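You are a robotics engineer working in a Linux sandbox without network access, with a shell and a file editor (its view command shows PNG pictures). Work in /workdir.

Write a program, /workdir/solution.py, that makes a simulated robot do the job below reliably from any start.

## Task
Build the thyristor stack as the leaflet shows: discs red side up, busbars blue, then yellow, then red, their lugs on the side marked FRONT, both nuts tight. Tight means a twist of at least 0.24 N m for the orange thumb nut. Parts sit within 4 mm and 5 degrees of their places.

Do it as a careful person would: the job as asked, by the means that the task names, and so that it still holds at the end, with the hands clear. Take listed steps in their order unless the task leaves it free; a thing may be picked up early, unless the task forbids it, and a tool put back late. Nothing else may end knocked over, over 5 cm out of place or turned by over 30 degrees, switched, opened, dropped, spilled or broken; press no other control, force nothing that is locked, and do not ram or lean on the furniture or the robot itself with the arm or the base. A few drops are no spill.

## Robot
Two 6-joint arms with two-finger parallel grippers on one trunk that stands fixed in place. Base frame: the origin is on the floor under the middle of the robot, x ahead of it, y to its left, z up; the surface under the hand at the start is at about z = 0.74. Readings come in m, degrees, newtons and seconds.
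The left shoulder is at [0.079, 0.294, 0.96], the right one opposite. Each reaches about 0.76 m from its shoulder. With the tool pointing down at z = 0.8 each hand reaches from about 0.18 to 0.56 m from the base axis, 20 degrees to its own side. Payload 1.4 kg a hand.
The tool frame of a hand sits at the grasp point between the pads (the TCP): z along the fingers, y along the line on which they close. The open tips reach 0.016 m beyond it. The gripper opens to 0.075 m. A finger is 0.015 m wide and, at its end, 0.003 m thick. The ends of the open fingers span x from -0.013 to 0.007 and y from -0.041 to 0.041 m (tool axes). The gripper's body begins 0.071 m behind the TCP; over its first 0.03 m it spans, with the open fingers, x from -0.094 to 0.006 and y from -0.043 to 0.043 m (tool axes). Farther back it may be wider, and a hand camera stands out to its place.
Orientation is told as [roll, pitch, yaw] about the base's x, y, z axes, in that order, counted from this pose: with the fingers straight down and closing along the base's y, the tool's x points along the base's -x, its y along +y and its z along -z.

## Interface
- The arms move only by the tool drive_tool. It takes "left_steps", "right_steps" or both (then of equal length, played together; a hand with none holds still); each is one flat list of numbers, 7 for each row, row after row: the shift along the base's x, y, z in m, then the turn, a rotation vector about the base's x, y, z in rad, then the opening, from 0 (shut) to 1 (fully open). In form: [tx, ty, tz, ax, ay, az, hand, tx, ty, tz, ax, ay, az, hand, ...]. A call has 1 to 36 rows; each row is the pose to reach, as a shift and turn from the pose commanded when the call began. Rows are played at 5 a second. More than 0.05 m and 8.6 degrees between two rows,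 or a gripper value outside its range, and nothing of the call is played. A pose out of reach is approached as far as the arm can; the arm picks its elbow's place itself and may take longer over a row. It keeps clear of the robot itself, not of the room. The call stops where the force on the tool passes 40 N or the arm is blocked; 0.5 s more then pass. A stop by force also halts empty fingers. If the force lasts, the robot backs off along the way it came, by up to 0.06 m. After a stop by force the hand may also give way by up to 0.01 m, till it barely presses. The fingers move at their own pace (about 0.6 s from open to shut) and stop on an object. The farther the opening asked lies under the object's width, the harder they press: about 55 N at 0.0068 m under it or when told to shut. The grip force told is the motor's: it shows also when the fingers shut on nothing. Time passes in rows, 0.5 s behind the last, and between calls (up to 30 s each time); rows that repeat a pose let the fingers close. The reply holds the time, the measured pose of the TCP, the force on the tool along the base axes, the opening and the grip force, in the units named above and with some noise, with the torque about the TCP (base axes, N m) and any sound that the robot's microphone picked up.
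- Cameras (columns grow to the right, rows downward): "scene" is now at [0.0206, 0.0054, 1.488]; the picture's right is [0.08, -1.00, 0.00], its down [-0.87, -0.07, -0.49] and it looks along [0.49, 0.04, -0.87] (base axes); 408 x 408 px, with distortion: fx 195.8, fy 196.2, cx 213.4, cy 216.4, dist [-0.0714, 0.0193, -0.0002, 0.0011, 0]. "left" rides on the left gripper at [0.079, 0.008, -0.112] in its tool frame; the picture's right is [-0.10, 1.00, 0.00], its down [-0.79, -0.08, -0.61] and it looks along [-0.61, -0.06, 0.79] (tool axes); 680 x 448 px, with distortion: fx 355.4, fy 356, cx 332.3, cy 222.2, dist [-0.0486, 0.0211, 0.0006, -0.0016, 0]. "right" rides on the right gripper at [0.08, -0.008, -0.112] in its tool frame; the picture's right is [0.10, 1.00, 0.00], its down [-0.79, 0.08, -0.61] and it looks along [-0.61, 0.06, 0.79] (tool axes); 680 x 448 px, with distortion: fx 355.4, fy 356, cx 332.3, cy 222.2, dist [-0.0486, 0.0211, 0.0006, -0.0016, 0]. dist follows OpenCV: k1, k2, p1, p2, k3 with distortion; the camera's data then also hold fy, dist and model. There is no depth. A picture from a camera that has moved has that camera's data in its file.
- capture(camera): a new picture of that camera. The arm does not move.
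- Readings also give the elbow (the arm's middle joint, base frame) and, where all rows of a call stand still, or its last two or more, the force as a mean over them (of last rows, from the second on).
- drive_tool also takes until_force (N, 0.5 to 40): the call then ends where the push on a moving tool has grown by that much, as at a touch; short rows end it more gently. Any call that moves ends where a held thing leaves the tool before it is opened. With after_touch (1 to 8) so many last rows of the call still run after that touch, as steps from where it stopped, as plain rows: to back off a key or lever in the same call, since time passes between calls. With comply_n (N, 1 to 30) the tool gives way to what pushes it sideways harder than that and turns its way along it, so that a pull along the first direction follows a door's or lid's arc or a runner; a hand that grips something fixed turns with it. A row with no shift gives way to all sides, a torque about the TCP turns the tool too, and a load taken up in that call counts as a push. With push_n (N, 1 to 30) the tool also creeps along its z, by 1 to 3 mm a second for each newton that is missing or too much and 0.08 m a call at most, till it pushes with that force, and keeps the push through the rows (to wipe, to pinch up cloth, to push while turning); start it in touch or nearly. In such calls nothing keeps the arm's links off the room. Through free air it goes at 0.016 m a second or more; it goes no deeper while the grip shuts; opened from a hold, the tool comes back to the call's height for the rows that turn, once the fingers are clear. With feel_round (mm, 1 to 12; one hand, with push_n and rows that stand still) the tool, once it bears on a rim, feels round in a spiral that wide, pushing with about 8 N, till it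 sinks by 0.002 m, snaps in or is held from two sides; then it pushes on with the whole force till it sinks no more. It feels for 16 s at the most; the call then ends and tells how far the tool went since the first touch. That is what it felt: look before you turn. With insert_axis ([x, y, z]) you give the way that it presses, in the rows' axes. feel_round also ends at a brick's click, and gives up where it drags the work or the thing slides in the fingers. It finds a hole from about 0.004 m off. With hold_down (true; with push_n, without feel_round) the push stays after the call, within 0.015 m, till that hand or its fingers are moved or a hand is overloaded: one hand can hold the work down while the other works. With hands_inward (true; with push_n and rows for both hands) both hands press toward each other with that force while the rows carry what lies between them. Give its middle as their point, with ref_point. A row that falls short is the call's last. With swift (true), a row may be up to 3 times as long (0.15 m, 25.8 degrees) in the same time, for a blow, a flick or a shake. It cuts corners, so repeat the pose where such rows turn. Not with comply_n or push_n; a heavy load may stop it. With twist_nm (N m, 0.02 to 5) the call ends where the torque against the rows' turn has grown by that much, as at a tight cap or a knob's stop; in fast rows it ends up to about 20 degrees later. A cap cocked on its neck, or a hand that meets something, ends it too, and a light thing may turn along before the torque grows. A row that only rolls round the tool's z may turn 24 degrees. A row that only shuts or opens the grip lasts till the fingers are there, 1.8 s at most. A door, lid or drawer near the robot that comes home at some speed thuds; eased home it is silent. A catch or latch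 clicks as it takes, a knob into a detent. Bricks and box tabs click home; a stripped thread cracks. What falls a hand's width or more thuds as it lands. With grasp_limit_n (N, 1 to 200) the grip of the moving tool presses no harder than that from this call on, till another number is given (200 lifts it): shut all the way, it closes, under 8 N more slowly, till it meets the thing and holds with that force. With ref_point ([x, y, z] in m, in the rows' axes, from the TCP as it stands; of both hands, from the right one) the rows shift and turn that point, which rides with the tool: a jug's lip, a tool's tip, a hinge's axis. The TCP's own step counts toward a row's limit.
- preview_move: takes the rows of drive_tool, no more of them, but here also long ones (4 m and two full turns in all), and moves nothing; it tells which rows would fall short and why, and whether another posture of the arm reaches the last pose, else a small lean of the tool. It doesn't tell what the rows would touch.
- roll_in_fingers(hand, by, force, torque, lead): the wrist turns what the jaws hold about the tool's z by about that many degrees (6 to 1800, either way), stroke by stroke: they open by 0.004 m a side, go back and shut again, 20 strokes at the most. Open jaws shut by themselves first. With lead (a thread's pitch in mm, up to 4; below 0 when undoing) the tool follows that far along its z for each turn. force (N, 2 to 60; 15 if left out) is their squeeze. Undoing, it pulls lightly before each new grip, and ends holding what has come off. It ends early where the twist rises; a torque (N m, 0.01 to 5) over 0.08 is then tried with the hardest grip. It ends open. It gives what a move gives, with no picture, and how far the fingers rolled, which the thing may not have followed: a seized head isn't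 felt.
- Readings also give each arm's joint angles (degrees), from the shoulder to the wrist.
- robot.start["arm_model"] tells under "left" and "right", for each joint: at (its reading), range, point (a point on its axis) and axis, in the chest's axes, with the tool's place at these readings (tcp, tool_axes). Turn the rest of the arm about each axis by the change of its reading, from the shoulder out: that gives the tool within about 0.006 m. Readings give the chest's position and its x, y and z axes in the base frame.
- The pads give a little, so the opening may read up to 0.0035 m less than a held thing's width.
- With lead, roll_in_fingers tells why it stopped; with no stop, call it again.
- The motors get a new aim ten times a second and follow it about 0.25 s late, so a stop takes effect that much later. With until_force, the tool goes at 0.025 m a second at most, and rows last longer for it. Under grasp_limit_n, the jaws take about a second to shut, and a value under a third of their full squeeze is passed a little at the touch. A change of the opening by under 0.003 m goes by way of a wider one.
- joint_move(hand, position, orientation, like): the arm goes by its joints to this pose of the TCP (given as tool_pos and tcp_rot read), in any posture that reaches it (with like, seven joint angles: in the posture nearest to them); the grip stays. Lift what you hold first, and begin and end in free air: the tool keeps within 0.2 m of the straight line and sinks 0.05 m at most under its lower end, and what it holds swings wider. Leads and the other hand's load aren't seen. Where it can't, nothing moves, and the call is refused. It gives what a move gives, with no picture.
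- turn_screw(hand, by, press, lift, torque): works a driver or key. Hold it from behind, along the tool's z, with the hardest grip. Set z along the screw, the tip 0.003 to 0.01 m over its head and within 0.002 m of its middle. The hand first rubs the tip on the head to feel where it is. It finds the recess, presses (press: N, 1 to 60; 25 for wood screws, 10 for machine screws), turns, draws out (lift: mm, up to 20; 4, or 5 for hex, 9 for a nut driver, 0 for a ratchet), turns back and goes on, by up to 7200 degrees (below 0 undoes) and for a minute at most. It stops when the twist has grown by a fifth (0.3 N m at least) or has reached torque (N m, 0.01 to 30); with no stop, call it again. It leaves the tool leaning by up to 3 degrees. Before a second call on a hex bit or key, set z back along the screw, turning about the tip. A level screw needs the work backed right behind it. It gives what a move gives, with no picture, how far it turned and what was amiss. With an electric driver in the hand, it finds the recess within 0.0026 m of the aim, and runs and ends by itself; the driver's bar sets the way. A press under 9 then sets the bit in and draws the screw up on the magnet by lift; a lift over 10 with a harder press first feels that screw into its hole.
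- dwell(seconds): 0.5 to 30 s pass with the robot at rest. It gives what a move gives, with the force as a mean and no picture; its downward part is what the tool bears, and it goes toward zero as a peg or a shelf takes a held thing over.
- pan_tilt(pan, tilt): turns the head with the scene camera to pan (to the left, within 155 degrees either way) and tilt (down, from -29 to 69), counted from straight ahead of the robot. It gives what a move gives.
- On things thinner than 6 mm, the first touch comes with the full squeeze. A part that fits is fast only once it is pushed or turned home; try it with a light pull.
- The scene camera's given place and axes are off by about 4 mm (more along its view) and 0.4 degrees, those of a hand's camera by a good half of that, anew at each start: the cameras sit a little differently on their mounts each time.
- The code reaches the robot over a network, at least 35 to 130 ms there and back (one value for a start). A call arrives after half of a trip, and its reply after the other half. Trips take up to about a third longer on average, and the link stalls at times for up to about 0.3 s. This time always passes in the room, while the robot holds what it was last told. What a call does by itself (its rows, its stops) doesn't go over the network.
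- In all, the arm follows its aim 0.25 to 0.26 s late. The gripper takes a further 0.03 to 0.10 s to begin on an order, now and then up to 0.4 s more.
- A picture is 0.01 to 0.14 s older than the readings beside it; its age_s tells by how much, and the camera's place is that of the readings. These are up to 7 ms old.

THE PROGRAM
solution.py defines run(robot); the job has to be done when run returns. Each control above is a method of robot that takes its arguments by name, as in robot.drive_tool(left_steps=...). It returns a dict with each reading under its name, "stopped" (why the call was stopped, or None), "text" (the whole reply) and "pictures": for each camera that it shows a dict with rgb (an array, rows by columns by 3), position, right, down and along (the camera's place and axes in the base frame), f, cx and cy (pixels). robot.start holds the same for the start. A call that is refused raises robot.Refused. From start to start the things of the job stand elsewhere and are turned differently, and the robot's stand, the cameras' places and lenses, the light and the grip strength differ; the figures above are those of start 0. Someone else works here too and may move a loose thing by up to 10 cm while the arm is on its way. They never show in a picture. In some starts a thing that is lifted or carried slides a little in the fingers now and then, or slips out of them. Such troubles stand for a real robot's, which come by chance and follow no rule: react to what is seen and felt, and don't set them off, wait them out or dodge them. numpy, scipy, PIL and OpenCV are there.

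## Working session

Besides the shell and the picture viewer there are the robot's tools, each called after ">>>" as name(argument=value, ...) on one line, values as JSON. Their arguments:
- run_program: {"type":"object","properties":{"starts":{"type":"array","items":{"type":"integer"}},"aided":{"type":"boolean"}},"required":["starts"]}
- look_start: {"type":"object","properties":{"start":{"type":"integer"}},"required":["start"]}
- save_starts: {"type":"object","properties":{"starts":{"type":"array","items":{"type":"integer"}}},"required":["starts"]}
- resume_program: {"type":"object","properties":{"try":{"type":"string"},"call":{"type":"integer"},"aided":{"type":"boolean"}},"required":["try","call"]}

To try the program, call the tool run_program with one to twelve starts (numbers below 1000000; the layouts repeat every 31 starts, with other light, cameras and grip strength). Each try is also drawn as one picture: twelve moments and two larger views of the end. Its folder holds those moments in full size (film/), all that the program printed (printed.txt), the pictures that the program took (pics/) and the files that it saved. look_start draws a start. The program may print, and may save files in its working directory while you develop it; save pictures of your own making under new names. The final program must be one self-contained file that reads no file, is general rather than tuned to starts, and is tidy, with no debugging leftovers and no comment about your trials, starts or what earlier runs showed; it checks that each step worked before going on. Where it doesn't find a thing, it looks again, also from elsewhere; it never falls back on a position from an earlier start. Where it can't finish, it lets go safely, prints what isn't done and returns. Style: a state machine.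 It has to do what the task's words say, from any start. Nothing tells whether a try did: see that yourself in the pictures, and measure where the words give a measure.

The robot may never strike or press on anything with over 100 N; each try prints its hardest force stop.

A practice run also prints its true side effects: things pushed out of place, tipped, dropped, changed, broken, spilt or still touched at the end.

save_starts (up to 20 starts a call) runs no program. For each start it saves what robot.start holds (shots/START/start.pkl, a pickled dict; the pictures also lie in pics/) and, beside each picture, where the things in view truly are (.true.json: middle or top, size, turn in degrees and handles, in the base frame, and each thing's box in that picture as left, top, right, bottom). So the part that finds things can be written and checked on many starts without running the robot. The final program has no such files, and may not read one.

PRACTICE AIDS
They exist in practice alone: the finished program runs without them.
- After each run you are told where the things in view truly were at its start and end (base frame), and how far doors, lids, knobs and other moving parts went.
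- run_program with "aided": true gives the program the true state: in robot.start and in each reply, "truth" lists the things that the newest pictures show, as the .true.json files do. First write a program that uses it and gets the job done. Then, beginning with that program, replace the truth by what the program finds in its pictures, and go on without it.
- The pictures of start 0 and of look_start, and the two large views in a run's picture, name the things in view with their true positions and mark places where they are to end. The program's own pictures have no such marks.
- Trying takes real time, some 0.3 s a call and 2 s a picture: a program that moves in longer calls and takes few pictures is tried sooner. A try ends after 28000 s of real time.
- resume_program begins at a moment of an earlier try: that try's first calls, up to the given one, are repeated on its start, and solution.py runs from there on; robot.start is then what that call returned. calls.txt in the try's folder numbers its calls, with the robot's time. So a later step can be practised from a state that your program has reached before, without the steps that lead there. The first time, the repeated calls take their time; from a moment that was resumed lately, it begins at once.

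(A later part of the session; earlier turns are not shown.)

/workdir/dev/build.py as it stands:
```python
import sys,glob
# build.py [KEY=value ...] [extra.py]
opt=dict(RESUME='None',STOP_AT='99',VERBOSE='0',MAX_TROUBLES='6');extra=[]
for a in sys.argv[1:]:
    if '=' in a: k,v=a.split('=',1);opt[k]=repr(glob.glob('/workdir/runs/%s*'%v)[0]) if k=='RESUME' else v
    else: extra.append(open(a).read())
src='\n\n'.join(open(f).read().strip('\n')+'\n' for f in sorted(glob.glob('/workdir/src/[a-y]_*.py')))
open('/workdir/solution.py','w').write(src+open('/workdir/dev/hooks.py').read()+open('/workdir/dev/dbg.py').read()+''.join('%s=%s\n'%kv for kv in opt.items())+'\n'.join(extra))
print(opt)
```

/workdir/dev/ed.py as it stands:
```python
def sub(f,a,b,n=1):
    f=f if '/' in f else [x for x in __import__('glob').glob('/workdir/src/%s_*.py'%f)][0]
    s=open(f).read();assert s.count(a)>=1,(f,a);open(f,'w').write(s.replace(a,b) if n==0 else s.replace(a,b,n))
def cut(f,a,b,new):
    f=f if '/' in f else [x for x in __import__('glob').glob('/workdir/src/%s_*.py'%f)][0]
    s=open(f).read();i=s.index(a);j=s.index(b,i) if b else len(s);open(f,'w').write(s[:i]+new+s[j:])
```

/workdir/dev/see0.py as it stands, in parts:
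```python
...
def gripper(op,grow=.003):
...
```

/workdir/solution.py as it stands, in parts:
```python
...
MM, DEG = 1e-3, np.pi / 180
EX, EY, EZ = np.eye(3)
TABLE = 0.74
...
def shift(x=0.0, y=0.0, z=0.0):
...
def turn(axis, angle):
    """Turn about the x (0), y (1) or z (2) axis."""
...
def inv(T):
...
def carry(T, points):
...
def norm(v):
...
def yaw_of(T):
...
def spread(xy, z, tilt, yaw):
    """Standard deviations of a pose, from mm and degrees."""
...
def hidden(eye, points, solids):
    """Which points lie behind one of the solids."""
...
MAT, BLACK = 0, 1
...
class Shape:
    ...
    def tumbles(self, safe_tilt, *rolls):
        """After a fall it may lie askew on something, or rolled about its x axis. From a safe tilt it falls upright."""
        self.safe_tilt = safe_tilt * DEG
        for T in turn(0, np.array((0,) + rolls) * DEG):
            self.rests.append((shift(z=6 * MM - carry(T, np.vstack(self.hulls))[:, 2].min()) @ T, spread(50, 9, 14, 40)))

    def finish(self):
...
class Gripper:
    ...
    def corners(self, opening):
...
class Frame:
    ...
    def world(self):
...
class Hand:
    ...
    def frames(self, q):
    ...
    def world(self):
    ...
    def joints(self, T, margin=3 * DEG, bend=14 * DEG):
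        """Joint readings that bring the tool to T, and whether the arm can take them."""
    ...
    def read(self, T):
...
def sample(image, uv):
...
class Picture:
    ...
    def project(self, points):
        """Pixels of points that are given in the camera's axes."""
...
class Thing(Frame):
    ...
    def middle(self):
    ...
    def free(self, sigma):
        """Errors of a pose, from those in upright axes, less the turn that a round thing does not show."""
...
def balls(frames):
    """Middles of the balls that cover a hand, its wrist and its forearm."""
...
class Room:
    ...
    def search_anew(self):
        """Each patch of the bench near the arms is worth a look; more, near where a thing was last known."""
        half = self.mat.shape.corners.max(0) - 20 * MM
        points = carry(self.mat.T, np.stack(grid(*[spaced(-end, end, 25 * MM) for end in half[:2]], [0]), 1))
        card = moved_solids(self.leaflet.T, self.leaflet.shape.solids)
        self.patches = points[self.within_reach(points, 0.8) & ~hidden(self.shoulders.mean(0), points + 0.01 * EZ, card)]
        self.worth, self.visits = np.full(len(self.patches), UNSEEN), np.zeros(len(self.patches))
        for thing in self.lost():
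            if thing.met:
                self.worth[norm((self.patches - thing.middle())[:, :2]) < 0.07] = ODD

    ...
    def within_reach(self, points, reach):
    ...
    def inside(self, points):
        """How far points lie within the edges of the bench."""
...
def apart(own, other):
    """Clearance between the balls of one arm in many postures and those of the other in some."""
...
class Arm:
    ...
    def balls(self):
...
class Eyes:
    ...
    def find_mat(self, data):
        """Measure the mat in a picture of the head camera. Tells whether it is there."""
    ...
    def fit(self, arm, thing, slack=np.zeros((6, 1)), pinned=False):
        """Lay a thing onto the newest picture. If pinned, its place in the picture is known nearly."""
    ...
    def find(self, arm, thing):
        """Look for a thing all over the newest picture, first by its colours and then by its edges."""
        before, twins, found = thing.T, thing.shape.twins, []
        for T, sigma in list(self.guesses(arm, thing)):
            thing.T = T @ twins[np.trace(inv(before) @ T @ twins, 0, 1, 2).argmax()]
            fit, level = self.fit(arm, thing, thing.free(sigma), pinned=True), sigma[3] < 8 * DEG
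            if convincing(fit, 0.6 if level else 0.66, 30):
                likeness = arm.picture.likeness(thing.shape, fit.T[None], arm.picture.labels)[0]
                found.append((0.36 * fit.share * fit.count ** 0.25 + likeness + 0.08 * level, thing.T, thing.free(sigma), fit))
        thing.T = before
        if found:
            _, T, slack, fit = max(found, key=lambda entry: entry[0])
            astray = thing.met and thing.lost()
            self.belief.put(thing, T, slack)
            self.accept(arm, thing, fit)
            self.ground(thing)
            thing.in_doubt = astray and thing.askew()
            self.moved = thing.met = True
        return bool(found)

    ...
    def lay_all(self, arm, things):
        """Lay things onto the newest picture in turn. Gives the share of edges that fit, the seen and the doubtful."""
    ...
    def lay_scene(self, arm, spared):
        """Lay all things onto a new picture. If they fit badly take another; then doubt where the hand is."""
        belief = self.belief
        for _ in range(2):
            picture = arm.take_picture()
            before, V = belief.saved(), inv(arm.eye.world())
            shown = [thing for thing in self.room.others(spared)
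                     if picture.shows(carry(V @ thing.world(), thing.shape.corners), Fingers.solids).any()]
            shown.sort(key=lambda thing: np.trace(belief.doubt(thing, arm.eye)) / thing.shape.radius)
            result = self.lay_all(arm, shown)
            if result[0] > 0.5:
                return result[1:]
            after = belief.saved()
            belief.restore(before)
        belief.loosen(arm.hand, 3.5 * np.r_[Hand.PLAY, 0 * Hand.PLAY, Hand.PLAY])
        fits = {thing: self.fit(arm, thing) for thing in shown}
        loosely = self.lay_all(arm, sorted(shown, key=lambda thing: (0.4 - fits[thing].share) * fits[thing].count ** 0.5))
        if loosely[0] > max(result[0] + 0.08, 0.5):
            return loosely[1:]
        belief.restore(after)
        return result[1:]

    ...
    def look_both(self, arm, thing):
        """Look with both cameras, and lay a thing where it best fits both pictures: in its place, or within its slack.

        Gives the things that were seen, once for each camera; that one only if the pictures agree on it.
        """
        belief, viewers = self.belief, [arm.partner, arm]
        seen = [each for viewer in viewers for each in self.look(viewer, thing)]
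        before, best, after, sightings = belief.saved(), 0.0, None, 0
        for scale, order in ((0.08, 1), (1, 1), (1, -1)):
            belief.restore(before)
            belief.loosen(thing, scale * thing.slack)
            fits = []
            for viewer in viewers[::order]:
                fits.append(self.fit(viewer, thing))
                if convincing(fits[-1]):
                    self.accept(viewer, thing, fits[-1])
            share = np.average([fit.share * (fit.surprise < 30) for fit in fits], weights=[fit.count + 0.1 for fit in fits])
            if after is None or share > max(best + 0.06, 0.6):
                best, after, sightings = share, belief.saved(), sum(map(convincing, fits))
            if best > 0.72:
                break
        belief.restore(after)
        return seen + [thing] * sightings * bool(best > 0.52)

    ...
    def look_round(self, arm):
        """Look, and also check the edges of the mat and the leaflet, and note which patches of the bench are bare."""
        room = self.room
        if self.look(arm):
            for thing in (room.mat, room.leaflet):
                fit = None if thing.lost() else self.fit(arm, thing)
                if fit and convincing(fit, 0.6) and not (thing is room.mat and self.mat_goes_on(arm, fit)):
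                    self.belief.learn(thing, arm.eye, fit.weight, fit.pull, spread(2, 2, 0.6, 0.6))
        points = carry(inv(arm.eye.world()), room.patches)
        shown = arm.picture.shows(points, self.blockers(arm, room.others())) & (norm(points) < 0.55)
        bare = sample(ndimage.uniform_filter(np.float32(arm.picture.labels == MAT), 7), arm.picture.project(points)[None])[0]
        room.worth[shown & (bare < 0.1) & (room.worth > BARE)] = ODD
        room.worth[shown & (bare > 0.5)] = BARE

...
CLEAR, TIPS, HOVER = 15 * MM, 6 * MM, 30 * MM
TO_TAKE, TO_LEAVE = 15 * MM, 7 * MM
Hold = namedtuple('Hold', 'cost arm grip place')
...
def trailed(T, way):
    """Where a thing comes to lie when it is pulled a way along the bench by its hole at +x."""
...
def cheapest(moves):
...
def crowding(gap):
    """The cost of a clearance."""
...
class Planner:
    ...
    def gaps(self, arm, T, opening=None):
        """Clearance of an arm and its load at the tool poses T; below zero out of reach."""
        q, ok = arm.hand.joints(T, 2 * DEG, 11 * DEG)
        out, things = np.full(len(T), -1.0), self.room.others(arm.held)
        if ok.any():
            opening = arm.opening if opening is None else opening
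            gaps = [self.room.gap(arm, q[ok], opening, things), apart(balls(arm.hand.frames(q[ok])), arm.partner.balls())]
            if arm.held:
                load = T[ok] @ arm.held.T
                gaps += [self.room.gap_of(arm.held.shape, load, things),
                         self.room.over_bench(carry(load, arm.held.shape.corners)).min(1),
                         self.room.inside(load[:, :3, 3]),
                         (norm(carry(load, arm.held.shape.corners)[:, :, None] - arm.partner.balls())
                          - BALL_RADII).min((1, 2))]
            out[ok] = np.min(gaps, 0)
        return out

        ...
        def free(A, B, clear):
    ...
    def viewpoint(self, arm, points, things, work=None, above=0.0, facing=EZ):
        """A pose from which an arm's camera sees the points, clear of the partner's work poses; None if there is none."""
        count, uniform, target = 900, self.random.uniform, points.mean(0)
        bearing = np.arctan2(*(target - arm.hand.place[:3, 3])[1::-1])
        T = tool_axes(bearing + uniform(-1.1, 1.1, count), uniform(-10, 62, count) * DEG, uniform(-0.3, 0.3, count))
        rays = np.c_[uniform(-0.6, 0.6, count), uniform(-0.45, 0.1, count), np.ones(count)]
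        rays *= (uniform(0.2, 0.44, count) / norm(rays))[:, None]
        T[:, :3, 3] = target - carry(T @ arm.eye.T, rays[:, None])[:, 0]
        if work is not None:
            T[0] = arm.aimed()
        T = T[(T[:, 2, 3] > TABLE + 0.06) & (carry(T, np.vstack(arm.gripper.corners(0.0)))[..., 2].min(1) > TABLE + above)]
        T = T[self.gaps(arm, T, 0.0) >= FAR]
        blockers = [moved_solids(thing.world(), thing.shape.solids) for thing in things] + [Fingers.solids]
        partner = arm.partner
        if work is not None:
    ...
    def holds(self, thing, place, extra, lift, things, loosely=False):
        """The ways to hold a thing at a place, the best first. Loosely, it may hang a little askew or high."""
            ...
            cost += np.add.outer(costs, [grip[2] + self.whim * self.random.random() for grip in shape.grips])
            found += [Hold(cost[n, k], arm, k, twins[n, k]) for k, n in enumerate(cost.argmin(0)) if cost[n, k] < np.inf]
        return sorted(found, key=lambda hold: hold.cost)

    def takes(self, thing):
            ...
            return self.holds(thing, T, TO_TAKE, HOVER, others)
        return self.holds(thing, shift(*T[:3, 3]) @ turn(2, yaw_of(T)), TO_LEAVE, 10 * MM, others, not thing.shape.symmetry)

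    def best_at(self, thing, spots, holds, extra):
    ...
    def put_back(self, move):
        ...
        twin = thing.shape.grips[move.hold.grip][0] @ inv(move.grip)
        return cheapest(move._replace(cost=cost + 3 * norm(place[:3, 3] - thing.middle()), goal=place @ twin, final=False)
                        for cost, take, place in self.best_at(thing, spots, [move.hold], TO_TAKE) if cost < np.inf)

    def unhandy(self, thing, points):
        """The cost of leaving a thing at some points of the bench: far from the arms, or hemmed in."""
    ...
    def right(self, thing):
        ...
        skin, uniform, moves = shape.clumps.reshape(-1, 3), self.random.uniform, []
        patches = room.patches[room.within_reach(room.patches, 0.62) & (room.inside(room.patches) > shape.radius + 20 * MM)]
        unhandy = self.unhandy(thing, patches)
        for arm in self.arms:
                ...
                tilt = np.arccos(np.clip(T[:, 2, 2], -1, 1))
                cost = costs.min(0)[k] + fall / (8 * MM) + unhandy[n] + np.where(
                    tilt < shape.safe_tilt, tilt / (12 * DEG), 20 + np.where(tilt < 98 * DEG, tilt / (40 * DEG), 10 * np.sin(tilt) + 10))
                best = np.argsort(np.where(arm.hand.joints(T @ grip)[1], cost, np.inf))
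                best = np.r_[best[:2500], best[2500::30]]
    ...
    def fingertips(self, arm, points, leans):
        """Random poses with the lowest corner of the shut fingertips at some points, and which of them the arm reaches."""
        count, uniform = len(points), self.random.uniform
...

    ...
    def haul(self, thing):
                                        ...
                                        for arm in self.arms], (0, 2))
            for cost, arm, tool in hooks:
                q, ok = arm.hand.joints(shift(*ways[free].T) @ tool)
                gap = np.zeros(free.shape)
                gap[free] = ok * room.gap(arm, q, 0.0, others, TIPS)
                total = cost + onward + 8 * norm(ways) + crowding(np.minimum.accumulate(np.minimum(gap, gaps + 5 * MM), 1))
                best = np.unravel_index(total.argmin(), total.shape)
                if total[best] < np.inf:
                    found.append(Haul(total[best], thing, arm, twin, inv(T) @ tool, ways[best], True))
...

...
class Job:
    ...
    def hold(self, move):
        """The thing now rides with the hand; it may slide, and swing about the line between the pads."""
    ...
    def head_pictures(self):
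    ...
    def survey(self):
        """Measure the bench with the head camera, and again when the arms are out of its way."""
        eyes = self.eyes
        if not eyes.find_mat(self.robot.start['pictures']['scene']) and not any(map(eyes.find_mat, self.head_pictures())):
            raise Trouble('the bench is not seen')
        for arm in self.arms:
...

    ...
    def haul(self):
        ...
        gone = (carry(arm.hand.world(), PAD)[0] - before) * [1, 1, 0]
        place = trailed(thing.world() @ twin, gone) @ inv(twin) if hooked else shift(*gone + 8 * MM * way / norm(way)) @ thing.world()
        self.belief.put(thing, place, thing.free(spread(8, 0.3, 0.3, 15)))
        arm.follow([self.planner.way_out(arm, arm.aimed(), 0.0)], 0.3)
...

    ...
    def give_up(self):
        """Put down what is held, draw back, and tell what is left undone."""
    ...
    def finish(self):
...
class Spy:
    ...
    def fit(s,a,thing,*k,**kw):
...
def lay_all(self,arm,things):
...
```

```bash
cd /workdir; cp -r src /tmp/src_pre_tidy; cat > /tmp/e.py <<'EOF'
exec(open('/workdir/dev/ed.py').read())
sub('b',"""            self.rests.append((shift(z=6 * MM - carry(T, np.vstack(self.hulls))[:, 2].min()) @ T, spread(50, 9, 14, 40)))
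""","""            lowest = carry(T, np.vstack(self.hulls))[:, 2].min()
            self.rests.append((shift(z=6 * MM - lowest) @ T, spread(50, 9, 14, 40)))
""")
sub('e',"""        self.patches = points[self.within_reach(points, 0.8) & ~hidden(self.shoulders.mean(0), points + 0.01 * EZ, card)]
""","""        behind = hidden(self.shoulders.mean(0), points + 0.01 * EZ, card)
        self.patches = points[self.within_reach(points, 0.8) & ~behind]
""")
sub('g',"""                found.append((0.36 * fit.share * fit.count ** 0.25 + likeness + 0.08 * level, thing.T, thing.free(sigma), fit))
""","""                score = 0.36 * fit.share * fit.count ** 0.25 + likeness + 0.08 * level
                found.append((score, thing.T, thing.free(sigma), fit))
""")
sub('g',"""        loosely = self.lay_all(arm, sorted(shown, key=lambda thing: (0.4 - fits[thing].share) * fits[thing].count ** 0.5))
""","""        shown.sort(key=lambda thing: (0.4 - fits[thing].share) * fits[thing].count ** 0.5)
        loosely = self.lay_all(arm, shown)
""")
sub('g',"""            share = np.average([fit.share * (fit.surprise < 30) for fit in fits], weights=[fit.count + 0.1 for fit in fits])
""","""            share = np.average([fit.share * (fit.surprise < 30) for fit in fits],
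                               weights=[fit.count + 0.1 for fit in fits])
""")
sub('g',"""        bare = sample(ndimage.uniform_filter(np.float32(arm.picture.labels == MAT), 7), arm.picture.project(points)[None])[0]
""","""        green = ndimage.uniform_filter(np.float32(arm.picture.labels == MAT), 7)
        bare = sample(green, arm.picture.project(points)[None])[0]
""")
sub('h',"""            gaps = [self.room.gap(arm, q[ok], opening, things), apart(balls(arm.hand.frames(q[ok])), arm.partner.balls())]
""","""            gaps = [self.room.gap(arm, q[ok], opening, things),
                    apart(balls(arm.hand.frames(q[ok])), arm.partner.balls())]
""")
sub('h','''"""A pose from which an arm's camera sees the points, clear of the partner's work poses; None if there is none."""''','''"""A pose from which an arm's camera sees the points, clear of the partner's work poses; or None."""''')
sub('h',"""        T = T[(T[:, 2, 3] > TABLE + 0.06) & (carry(T, np.vstack(arm.gripper.corners(0.0)))[..., 2].min(1) > TABLE + above)]
""","""        lowest = carry(T, np.vstack(arm.gripper.corners(0.0)))[..., 2].min(1)
        T = T[(T[:, 2, 3] > TABLE + 0.06) & (lowest > TABLE + above)]
""")
sub('h',"""            found += [Hold(cost[n, k], arm, k, twins[n, k]) for k, n in enumerate(cost.argmin(0)) if cost[n, k] < np.inf]
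        return sorted(found, key=lambda hold: hold.cost)
""","""            found += [Hold(cost[n, k], arm, k, twins[n, k]) for k, n in enumerate(cost.argmin(0))]
        return sorted([hold for hold in found if hold.cost < np.inf], key=lambda hold: hold.cost)
""")
sub('h',"""        return self.holds(thing, shift(*T[:3, 3]) @ turn(2, yaw_of(T)), TO_LEAVE, 10 * MM, others, not thing.shape.symmetry)
""","""        level = shift(*T[:3, 3]) @ turn(2, yaw_of(T))
        return self.holds(thing, level, TO_LEAVE, 10 * MM, others, not thing.shape.symmetry)
""")
sub('h',"""        return cheapest(move._replace(cost=cost + 3 * norm(place[:3, 3] - thing.middle()), goal=place @ twin, final=False)
""","""        move = move._replace(final=False)
        return cheapest(move._replace(cost=cost + 3 * norm(place[:3, 3] - thing.middle()), goal=place @ twin)
""")
sub('h',"""        patches = room.patches[room.within_reach(room.patches, 0.62) & (room.inside(room.patches) > shape.radius + 20 * MM)]
""","""        patches = room.patches[room.within_reach(room.patches, 0.62)]
        patches = patches[room.inside(patches) > shape.radius + 20 * MM]
""")
sub('h',"""                cost = costs.min(0)[k] + fall / (8 * MM) + unhandy[n] + np.where(
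                    tilt < shape.safe_tilt, tilt / (12 * DEG), 20 + np.where(tilt < 98 * DEG, tilt / (40 * DEG), 10 * np.sin(tilt) + 10))
""","""                again = 20 + np.where(tilt < 98 * DEG, tilt / (40 * DEG), 10 * np.sin(tilt) + 10)
                cost = (costs.min(0)[k] + fall / (8 * MM) + unhandy[n]
                        + np.where(tilt < shape.safe_tilt, tilt / (12 * DEG), again))
""")
sub('h','''"""Random poses with the lowest corner of the shut fingertips at some points, and which of them the arm reaches."""''','''"""Random poses with the lowest corner of the shut fingertips at some points, and which of them are reached."""''')
sub('h',"""            for cost, arm, tool in hooks:
                q, ok = arm.hand.joints(shift(*ways[free].T) @ tool)
                gap = np.zeros(free.shape)
                gap[free] = ok * room.gap(arm, q, 0.0, others, TIPS)
                total = cost + onward + 8 * norm(ways) + crowding(np.minimum.accumulate(np.minimum(gap, gaps + 5 * MM), 1))
""","""            for cost, arm, tool in hooks:
                q, ok = arm.hand.joints(shift(*ways[free].T) @ tool)
                gap = np.zeros(free.shape)
                gap[free] = ok * room.gap(arm, q, 0.0, others, TIPS)
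                gap = np.minimum.accumulate(np.minimum(gap, gaps + 5 * MM), 1)
                total = cost + onward + 8 * norm(ways) + crowding(gap)
""")
sub('m',"""        eyes = self.eyes
        if not eyes.find_mat(self.robot.start['pictures']['scene']) and not any(map(eyes.find_mat, self.head_pictures())):
""","""        eyes, first = self.eyes, self.robot.start['pictures']['scene']
        if not eyes.find_mat(first) and not any(map(eyes.find_mat, self.head_pictures())):
""")
sub('m',"""        place = trailed(thing.world() @ twin, gone) @ inv(twin) if hooked else shift(*gone + 8 * MM * way / norm(way)) @ thing.world()
""","""        if hooked:
            place = trailed(thing.world() @ twin, gone) @ inv(twin)
        else:
            place = shift(*gone + 8 * MM * way / norm(way)) @ thing.world()
""")
EOF
python3 /tmp/e.py; awk 'length>120 {print FILENAME": "FNR": "length}' src/*.py
cat > src/0_header.txt <<'EOF'
"""Builds the thyristor stack of the leaflet with two arms, and tightens both thumb nuts.

Seeing: each part has a model of its edges and colours, which is laid onto the pictures of the hand cameras. One Kalman
filter holds the places of all things together with the errors of the soft arms and of the cameras' mounts.

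Planning: grips, regrips and ways through the air are chosen anew for each part, from that belief.

Doing: the class Job is a state machine. Its usual way is

    survey > search > read_foot > choose > fetch > bring > lower > check > choose ...        for the stack
    choose > fetch > bring > thread > choose > reach_nut > run_down > tighten > leave_nut    for each nut

and then finish. A part that no grip can take straight to its seat goes through set_aside or haul first. A step that
fails its check raises Trouble, which leads to recover, and after too many in a row to give_up.
"""
EOF
cat > dev/final.py <<'EOF'
import glob,ast
parts=[open(f).read().strip('\n')+'\n' for f in sorted(glob.glob('/workdir/src/[a-z]_*.py'))]
src=open('/workdir/src/0_header.txt').read()+'\n'+'\n\n'.join(parts)
ast.parse(src);open('/workdir/solution.py','w').write(src);print(len(src.splitlines()),'lines')
EOF
python3 dev/final.py; cat > /tmp/unused.py <<'EOF'
import ast,re,collections
s=open('/workdir/solution.py').read();t=ast.parse(s)
words=collections.Counter(re.findall(r'[A-Za-z_]\w*',s))
for n in ast.walk(t):
    if isinstance(n,(ast.FunctionDef,ast.ClassDef)) and words[n.name]<2: print('unused def',n.name)
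    if isinstance(n,ast.Name) and isinstance(n.ctx,ast.Store) and words[n.id]<2: print('unused name',n.id,n.lineno)
    if isinstance(n,ast.Attribute) and isinstance(n.ctx,ast.Store) and words[n.attr]<2: print('unused attr',n.attr,n.lineno)
for f in ast.walk(t):
    if isinstance(f,ast.FunctionDef):
        st={n.id for n in ast.walk(f) if isinstance(n,ast.Name) and isinstance(n.ctx,ast.Store)}|{a.arg for a in f.args.args}
        ld={n.id for n in ast.walk(f) if isinstance(n,ast.Name) and isinstance(n.ctx,ast.Load)}
        for x in st-ld-{'_','self'}: print('unused local',f.name,x)
EOF
python3 /tmp/unused.py; python3 dev/build.py; mkdir -p /tmp/mk; cd /tmp/mk; (OMP_NUM_THREADS=1 timeout 500 python3 /workdir/dev/mock.py 10 11 > a.txt 2>&1 &  OMP_NUM_THREADS=1 timeout 500 python3 /workdir/dev/mock.py 12 13 > b.txt 2>&1; wait); cat a.txt b.txt
```

```text
2599 lines
unused def __call__
unused local outline eye
unused local put_back take
{'RESUME': 'None', 'STOP_AT': '99', 'VERBOSE': '0', 'MAX_TROUBLES': '6'}
start 10
The stack is built, and both nuts are tight.
  calls 583 rows 3123 stack 13 search 5 haul 1 set_aside 3 30s
start 11
The stack is built, and both nuts are tight.
  calls 608 rows 3095 stack 13 search 6 haul 2 set_aside 4 31s
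start 12
The stack is built, and both nuts are tight.
  calls 608 rows 3116 stack 13 search 5 haul 2 set_aside 4 31s
start 13
The stack is built, and both nuts are tight.
  calls 574 rows 2961 stack 13 search 5 haul 2 set_aside 2 29s
```

```bash
cd /workdir; python3 dev/build.py MAX_TROUBLES=20; rm -rf /tmp/src_022; cp -r src /tmp/src_022
```

```text
{'RESUME': 'None', 'STOP_AT': '99', 'VERBOSE': '0', 'MAX_TROUBLES': '20'}
```

>>> run_program(starts=[10,11,12,13], aided=true)

```text
start 10: the program ran to its end; ended at 1265 s after 757 calls; force stops 0; side effects: none; picture: runs/022_start10/film.png
truly, at the start (base frame, m): brown insulator middle [0.398, -0.017, 0.749], turned 74.0 degrees; blue-tipped busbar middle [0.287, -0.077, 0.762], turned -135.0 degrees; cooling block middle [0.517, 0.204, 0.752], turned -129.0 degrees; disc thyristor middle [0.45, 0.059, 0.75], turned -134.0 degrees; yellow-tipped busbar middle [0.36, -0.161, 0.762], turned 20.0 degrees; cooling block middle [0.561, 0.121, 0.752], turned -133.0 degrees; disc thyristor middle [0.329, 0.035, 0.75], turned -146.0 degrees; red-tipped busbar middle [0.445, -0.245, 0.758], turned 136.0 degrees; cooling block middle [0.616, 0.047, 0.752], turned -141.0 degrees; brown insulator middle [0.233, -0.011, 0.749], turned 9.0 degrees; clamp bar middle [0.707, -0.009, 0.745], turned -145.0 degrees; orange thumb nut middle [0.641, -0.079, 0.75], turned -146.0 degrees; orange thumb nut middle [0.525, -0.18, 0.75], turned -6.0 degrees; busbar rest middle [0.37, -0.161, 0.745], turned -135.0 degrees; stack foot middle [0.509, -0.057, 0.834], turned -135.0 degrees
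truly, at the end (base frame, m): brown insulator middle [0.511, -0.057, 0.896], turned 105.0 degrees; blue-tipped busbar middle [0.497, -0.046, 0.785], turned -135.0 degrees; cooling block middle [0.51, -0.057, 0.788], turned -136.0 degrees; disc thyristor middle [0.509, -0.056, 0.852], turned -139.0 degrees; yellow-tipped busbar middle [0.497, -0.045, 0.829], turned -135.0 degrees; cooling block middle [0.509, -0.056, 0.833], turned -135.0 degrees; red-tipped busbar middle [0.497, -0.045, 0.874], turned -136.0 degrees; cooling block middle [0.51, -0.057, 0.878], turned -135.0 degrees; clamp bar middle [0.51, -0.056, 0.91], turned -135.0 degrees; orange thumb nut middle [0.479, -0.086, 0.925], turned -99.0 degrees; orange thumb nut middle [0.539, -0.027, 0.925], turned 62.0 degrees; busbar rest middle [0.37, -0.161, 0.745], turned -135.0 degrees
#755 FINISH 2261s 
The stack is built, and both nuts are tight.

start 11: the program ran to its end; ended at 1396 s after 838 calls; force stops 0; side effects: none; picture: runs/022_start11/film.png
truly, at the start (base frame, m): brown insulator middle [0.53, 0.097, 0.749], turned 9.0 degrees; blue-tipped busbar middle [0.32, -0.049, 0.762], turned -141.0 degrees; cooling block middle [0.561, 0.235, 0.752], turned -129.0 degrees; disc thyristor middle [0.437, 0.148, 0.75], turned 116.0 degrees; yellow-tipped busbar middle [0.384, -0.126, 0.762], turned -141.0 degrees; cooling block middle [0.602, 0.164, 0.752], turned -135.0 degrees; disc thyristor middle [0.391, 0.078, 0.75], turned -132.0 degrees; red-tipped busbar middle [0.508, -0.173, 0.76], turned -56.0 degrees; cooling block middle [0.667, 0.114, 0.752], turned -146.0 degrees; brown insulator middle [0.446, -0.007, 0.749], turned 152.0 degrees; clamp bar middle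 [0.728, 0.057, 0.745], turned -129.0 degrees; orange thumb nut middle [0.663, -0.101, 0.75], turned -95.0 degrees; orange thumb nut middle [0.601, -0.143, 0.75], turned -111.0 degrees; busbar rest middle [0.395, -0.139, 0.745], turned -141.0 degrees; stack foot middle [0.544, -0.021, 0.834], turned -135.0 degrees
truly, at the end (base frame, m): brown insulator middle [0.545, -0.022, 0.896], turned 51.0 degrees; blue-tipped busbar middle [0.533, -0.01, 0.785], turned -135.0 degrees; cooling block middle [0.545, -0.02, 0.832], turned -135.0 degrees; yellow-tipped busbar middle [0.533, -0.009, 0.829], turned -136.0 degrees; cooling block middle [0.546, -0.021, 0.788], turned -137.0 degrees; disc thyristor middle [0.545, -0.02, 0.852], turned -78.0 degrees; red-tipped busbar middle [0.533, -0.01, 0.874], turned -136.0 degrees; cooling block middle [0.545, -0.022, 0.877], turned -136.0 degrees; clamp bar middle [0.545, -0.022, 0.91], turned -136.0 degrees; orange thumb nut middle [0.515, -0.051, 0.924], turned 136.0 degrees; orange thumb nut middle [0.575, 0.008, 0.925], turned -72.0 degrees; busbar rest middle [0.395, -0.139, 0.745], turned -141.0 degrees
truly, parts that move: printer power switch slides from 0 (shut) to 10 (open) mm: 0 at the start, 0 to 0 on the way, 0 at the end
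#460 TROUBLE the clamp bar slipped out
Trouble: the clamp bar slipped out.
#836 FINISH 2448s 
The stack is built, and both nuts are tight.

start 12: the program ran to its end; ended at 1614 s after 958 calls; force stops 0; side effects: none; picture: runs/022_start12/film.png
truly, at the start (base frame, m): brown insulator middle [0.497, 0.059, 0.749], turned 90.0 degrees; blue-tipped busbar middle [0.294, -0.037, 0.758], turned -88.0 degrees; cooling block middle [0.525, 0.231, 0.752], turned -146.0 degrees; disc thyristor middle [0.442, 0.173, 0.75], turned -135.0 degrees; yellow-tipped busbar middle [0.378, -0.109, 0.762], turned -138.0 degrees; cooling block middle [0.605, 0.18, 0.752], turned -128.0 degrees; disc thyristor middle [0.386, 0.098, 0.75], turned 66.0 degrees; red-tipped busbar middle [0.445, -0.183, 0.762], turned -138.0 degrees; cooling block middle [0.645, 0.085, 0.752], turned -127.0 degrees; brown insulator middle [0.427, 0.017, 0.749], turned 83.0 degrees; clamp bar middle [0.705, 0.014, 0.745], turned -135.0 degrees; orange thumb nut middle [0.632, -0.073, 0.75], turned -119.0 degrees; orange thumb nut middle [0.586, -0.119, 0.75], turned -134.0 degrees; label printer middle [0.141, -0.778, 0.795], turned -135.0 degrees; busbar rest middle [0.39, -0.122, 0.745], turned -138.0 degrees
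truly, at the end (base frame, m): brown insulator middle [0.545, -0.021, 0.896], turned 92.0 degrees; blue-tipped busbar middle [0.534, -0.01, 0.784], turned -137.0 degrees; cooling block middle [0.544, -0.022, 0.833], turned -136.0 degrees; yellow-tipped busbar middle [0.532, -0.01, 0.829], turned -136.0 degrees; cooling block middle [0.544, -0.022, 0.788], turned -136.0 degrees; red-tipped busbar middle [0.532, -0.009, 0.874], turned -136.0 degrees; cooling block middle [0.544, -0.021, 0.878], turned -136.0 degrees; clamp bar middle [0.545, -0.023, 0.91], turned -137.0 degrees; orange thumb nut middle [0.514, -0.051, 0.925], turned -123.0 degrees; orange thumb nut middle [0.575, 0.007, 0.925], turned -119.0 degrees; busbar rest middle [0.39, -0.122, 0.745], turned -138.0 degrees
truly, parts that move: printer power switch slides from 0 (shut) to 10 (open) mm: 0 at the start, 0 to 0 on the way, 0 at the end
#63 TROUBLE the insulator is not seen clearly
Trouble: the insulator is not seen clearly.
#104 TROUBLE the blue busbar slipped out
Trouble: the blue busbar slipped out.
#956 FINISH 2970s 
The stack is built, and both nuts are tight.

start 13: the program ran to its end; ended at 1226 s after 766 calls; force stops 0; side effects: none; picture: runs/022_start13/film.png
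truly, at the start (base frame, m): brown insulator middle [0.559, -0.183, 0.749], turned -128.0 degrees; blue-tipped busbar middle [0.328, -0.083, 0.762], turned -136.0 degrees; cooling block middle [0.532, 0.234, 0.752], turned -139.0 degrees; disc thyristor middle [0.445, 0.161, 0.75], turned -80.0 degrees; yellow-tipped busbar middle [0.398, -0.155, 0.762], turned -136.0 degrees; cooling block middle [0.545, 0.123, 0.752], turned 61.0 degrees; disc thyristor middle [0.396, 0.059, 0.75], turned -119.0 degrees; red-tipped busbar middle [0.467, -0.227, 0.762], turned -136.0 degrees; cooling block middle [0.665, 0.103, 0.752], turned 56.0 degrees; brown insulator middle [0.284, 0.017, 0.749], turned 152.0 degrees; clamp bar middle [0.742, -0.011, 0.745], turned -134.0 degrees; orange thumb nut middle [0.691, 0.011, 0.75], turned -124.0 degrees; orange thumb nut middle [0.624, -0.12, 0.75], turned -157.0 degrees; busbar rest middle [0.41, -0.167, 0.745], turned -136.0 degrees; stack foot middle [0.544, -0.021, 0.834], turned -135.0 degrees
truly, at the end (base frame, m): brown insulator middle [0.546, -0.021, 0.896], turned -112.0 degrees; blue-tipped busbar middle [0.533, -0.011, 0.785], turned -135.0 degrees; cooling block middle [0.545, -0.021, 0.833], turned -136.0 degrees; disc thyristor middle [0.545, -0.02, 0.807], turned -124.0 degrees; yellow-tipped busbar middle [0.534, -0.009, 0.829], turned -136.0 degrees; cooling block middle [0.545, -0.02, 0.788], turned -136.0 degrees; disc thyristor middle [0.546, -0.02, 0.852], turned -67.0 degrees; red-tipped busbar middle [0.533, -0.008, 0.874], turned -136.0 degrees; cooling block middle [0.546, -0.021, 0.877], turned 45.0 degrees; brown insulator middle [0.545, -0.022, 0.764], turned -157.0 degrees; clamp bar middle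 [0.545, -0.022, 0.91], turned -136.0 degrees; orange thumb nut middle [0.515, -0.051, 0.925], turned 179.0 degrees; orange thumb nut middle [0.575, 0.008, 0.925], turned -144.0 degrees; busbar rest middle [0.41, -0.168, 0.745], turned -136.0 degrees
truly, parts that move: printer power switch slides from 0 (shut) to 10 (open) mm: 0 at the start, 0 to 0 on the way, 0 at the end
#764 FINISH 2304s 
The stack is built, and both nuts are tight.
```

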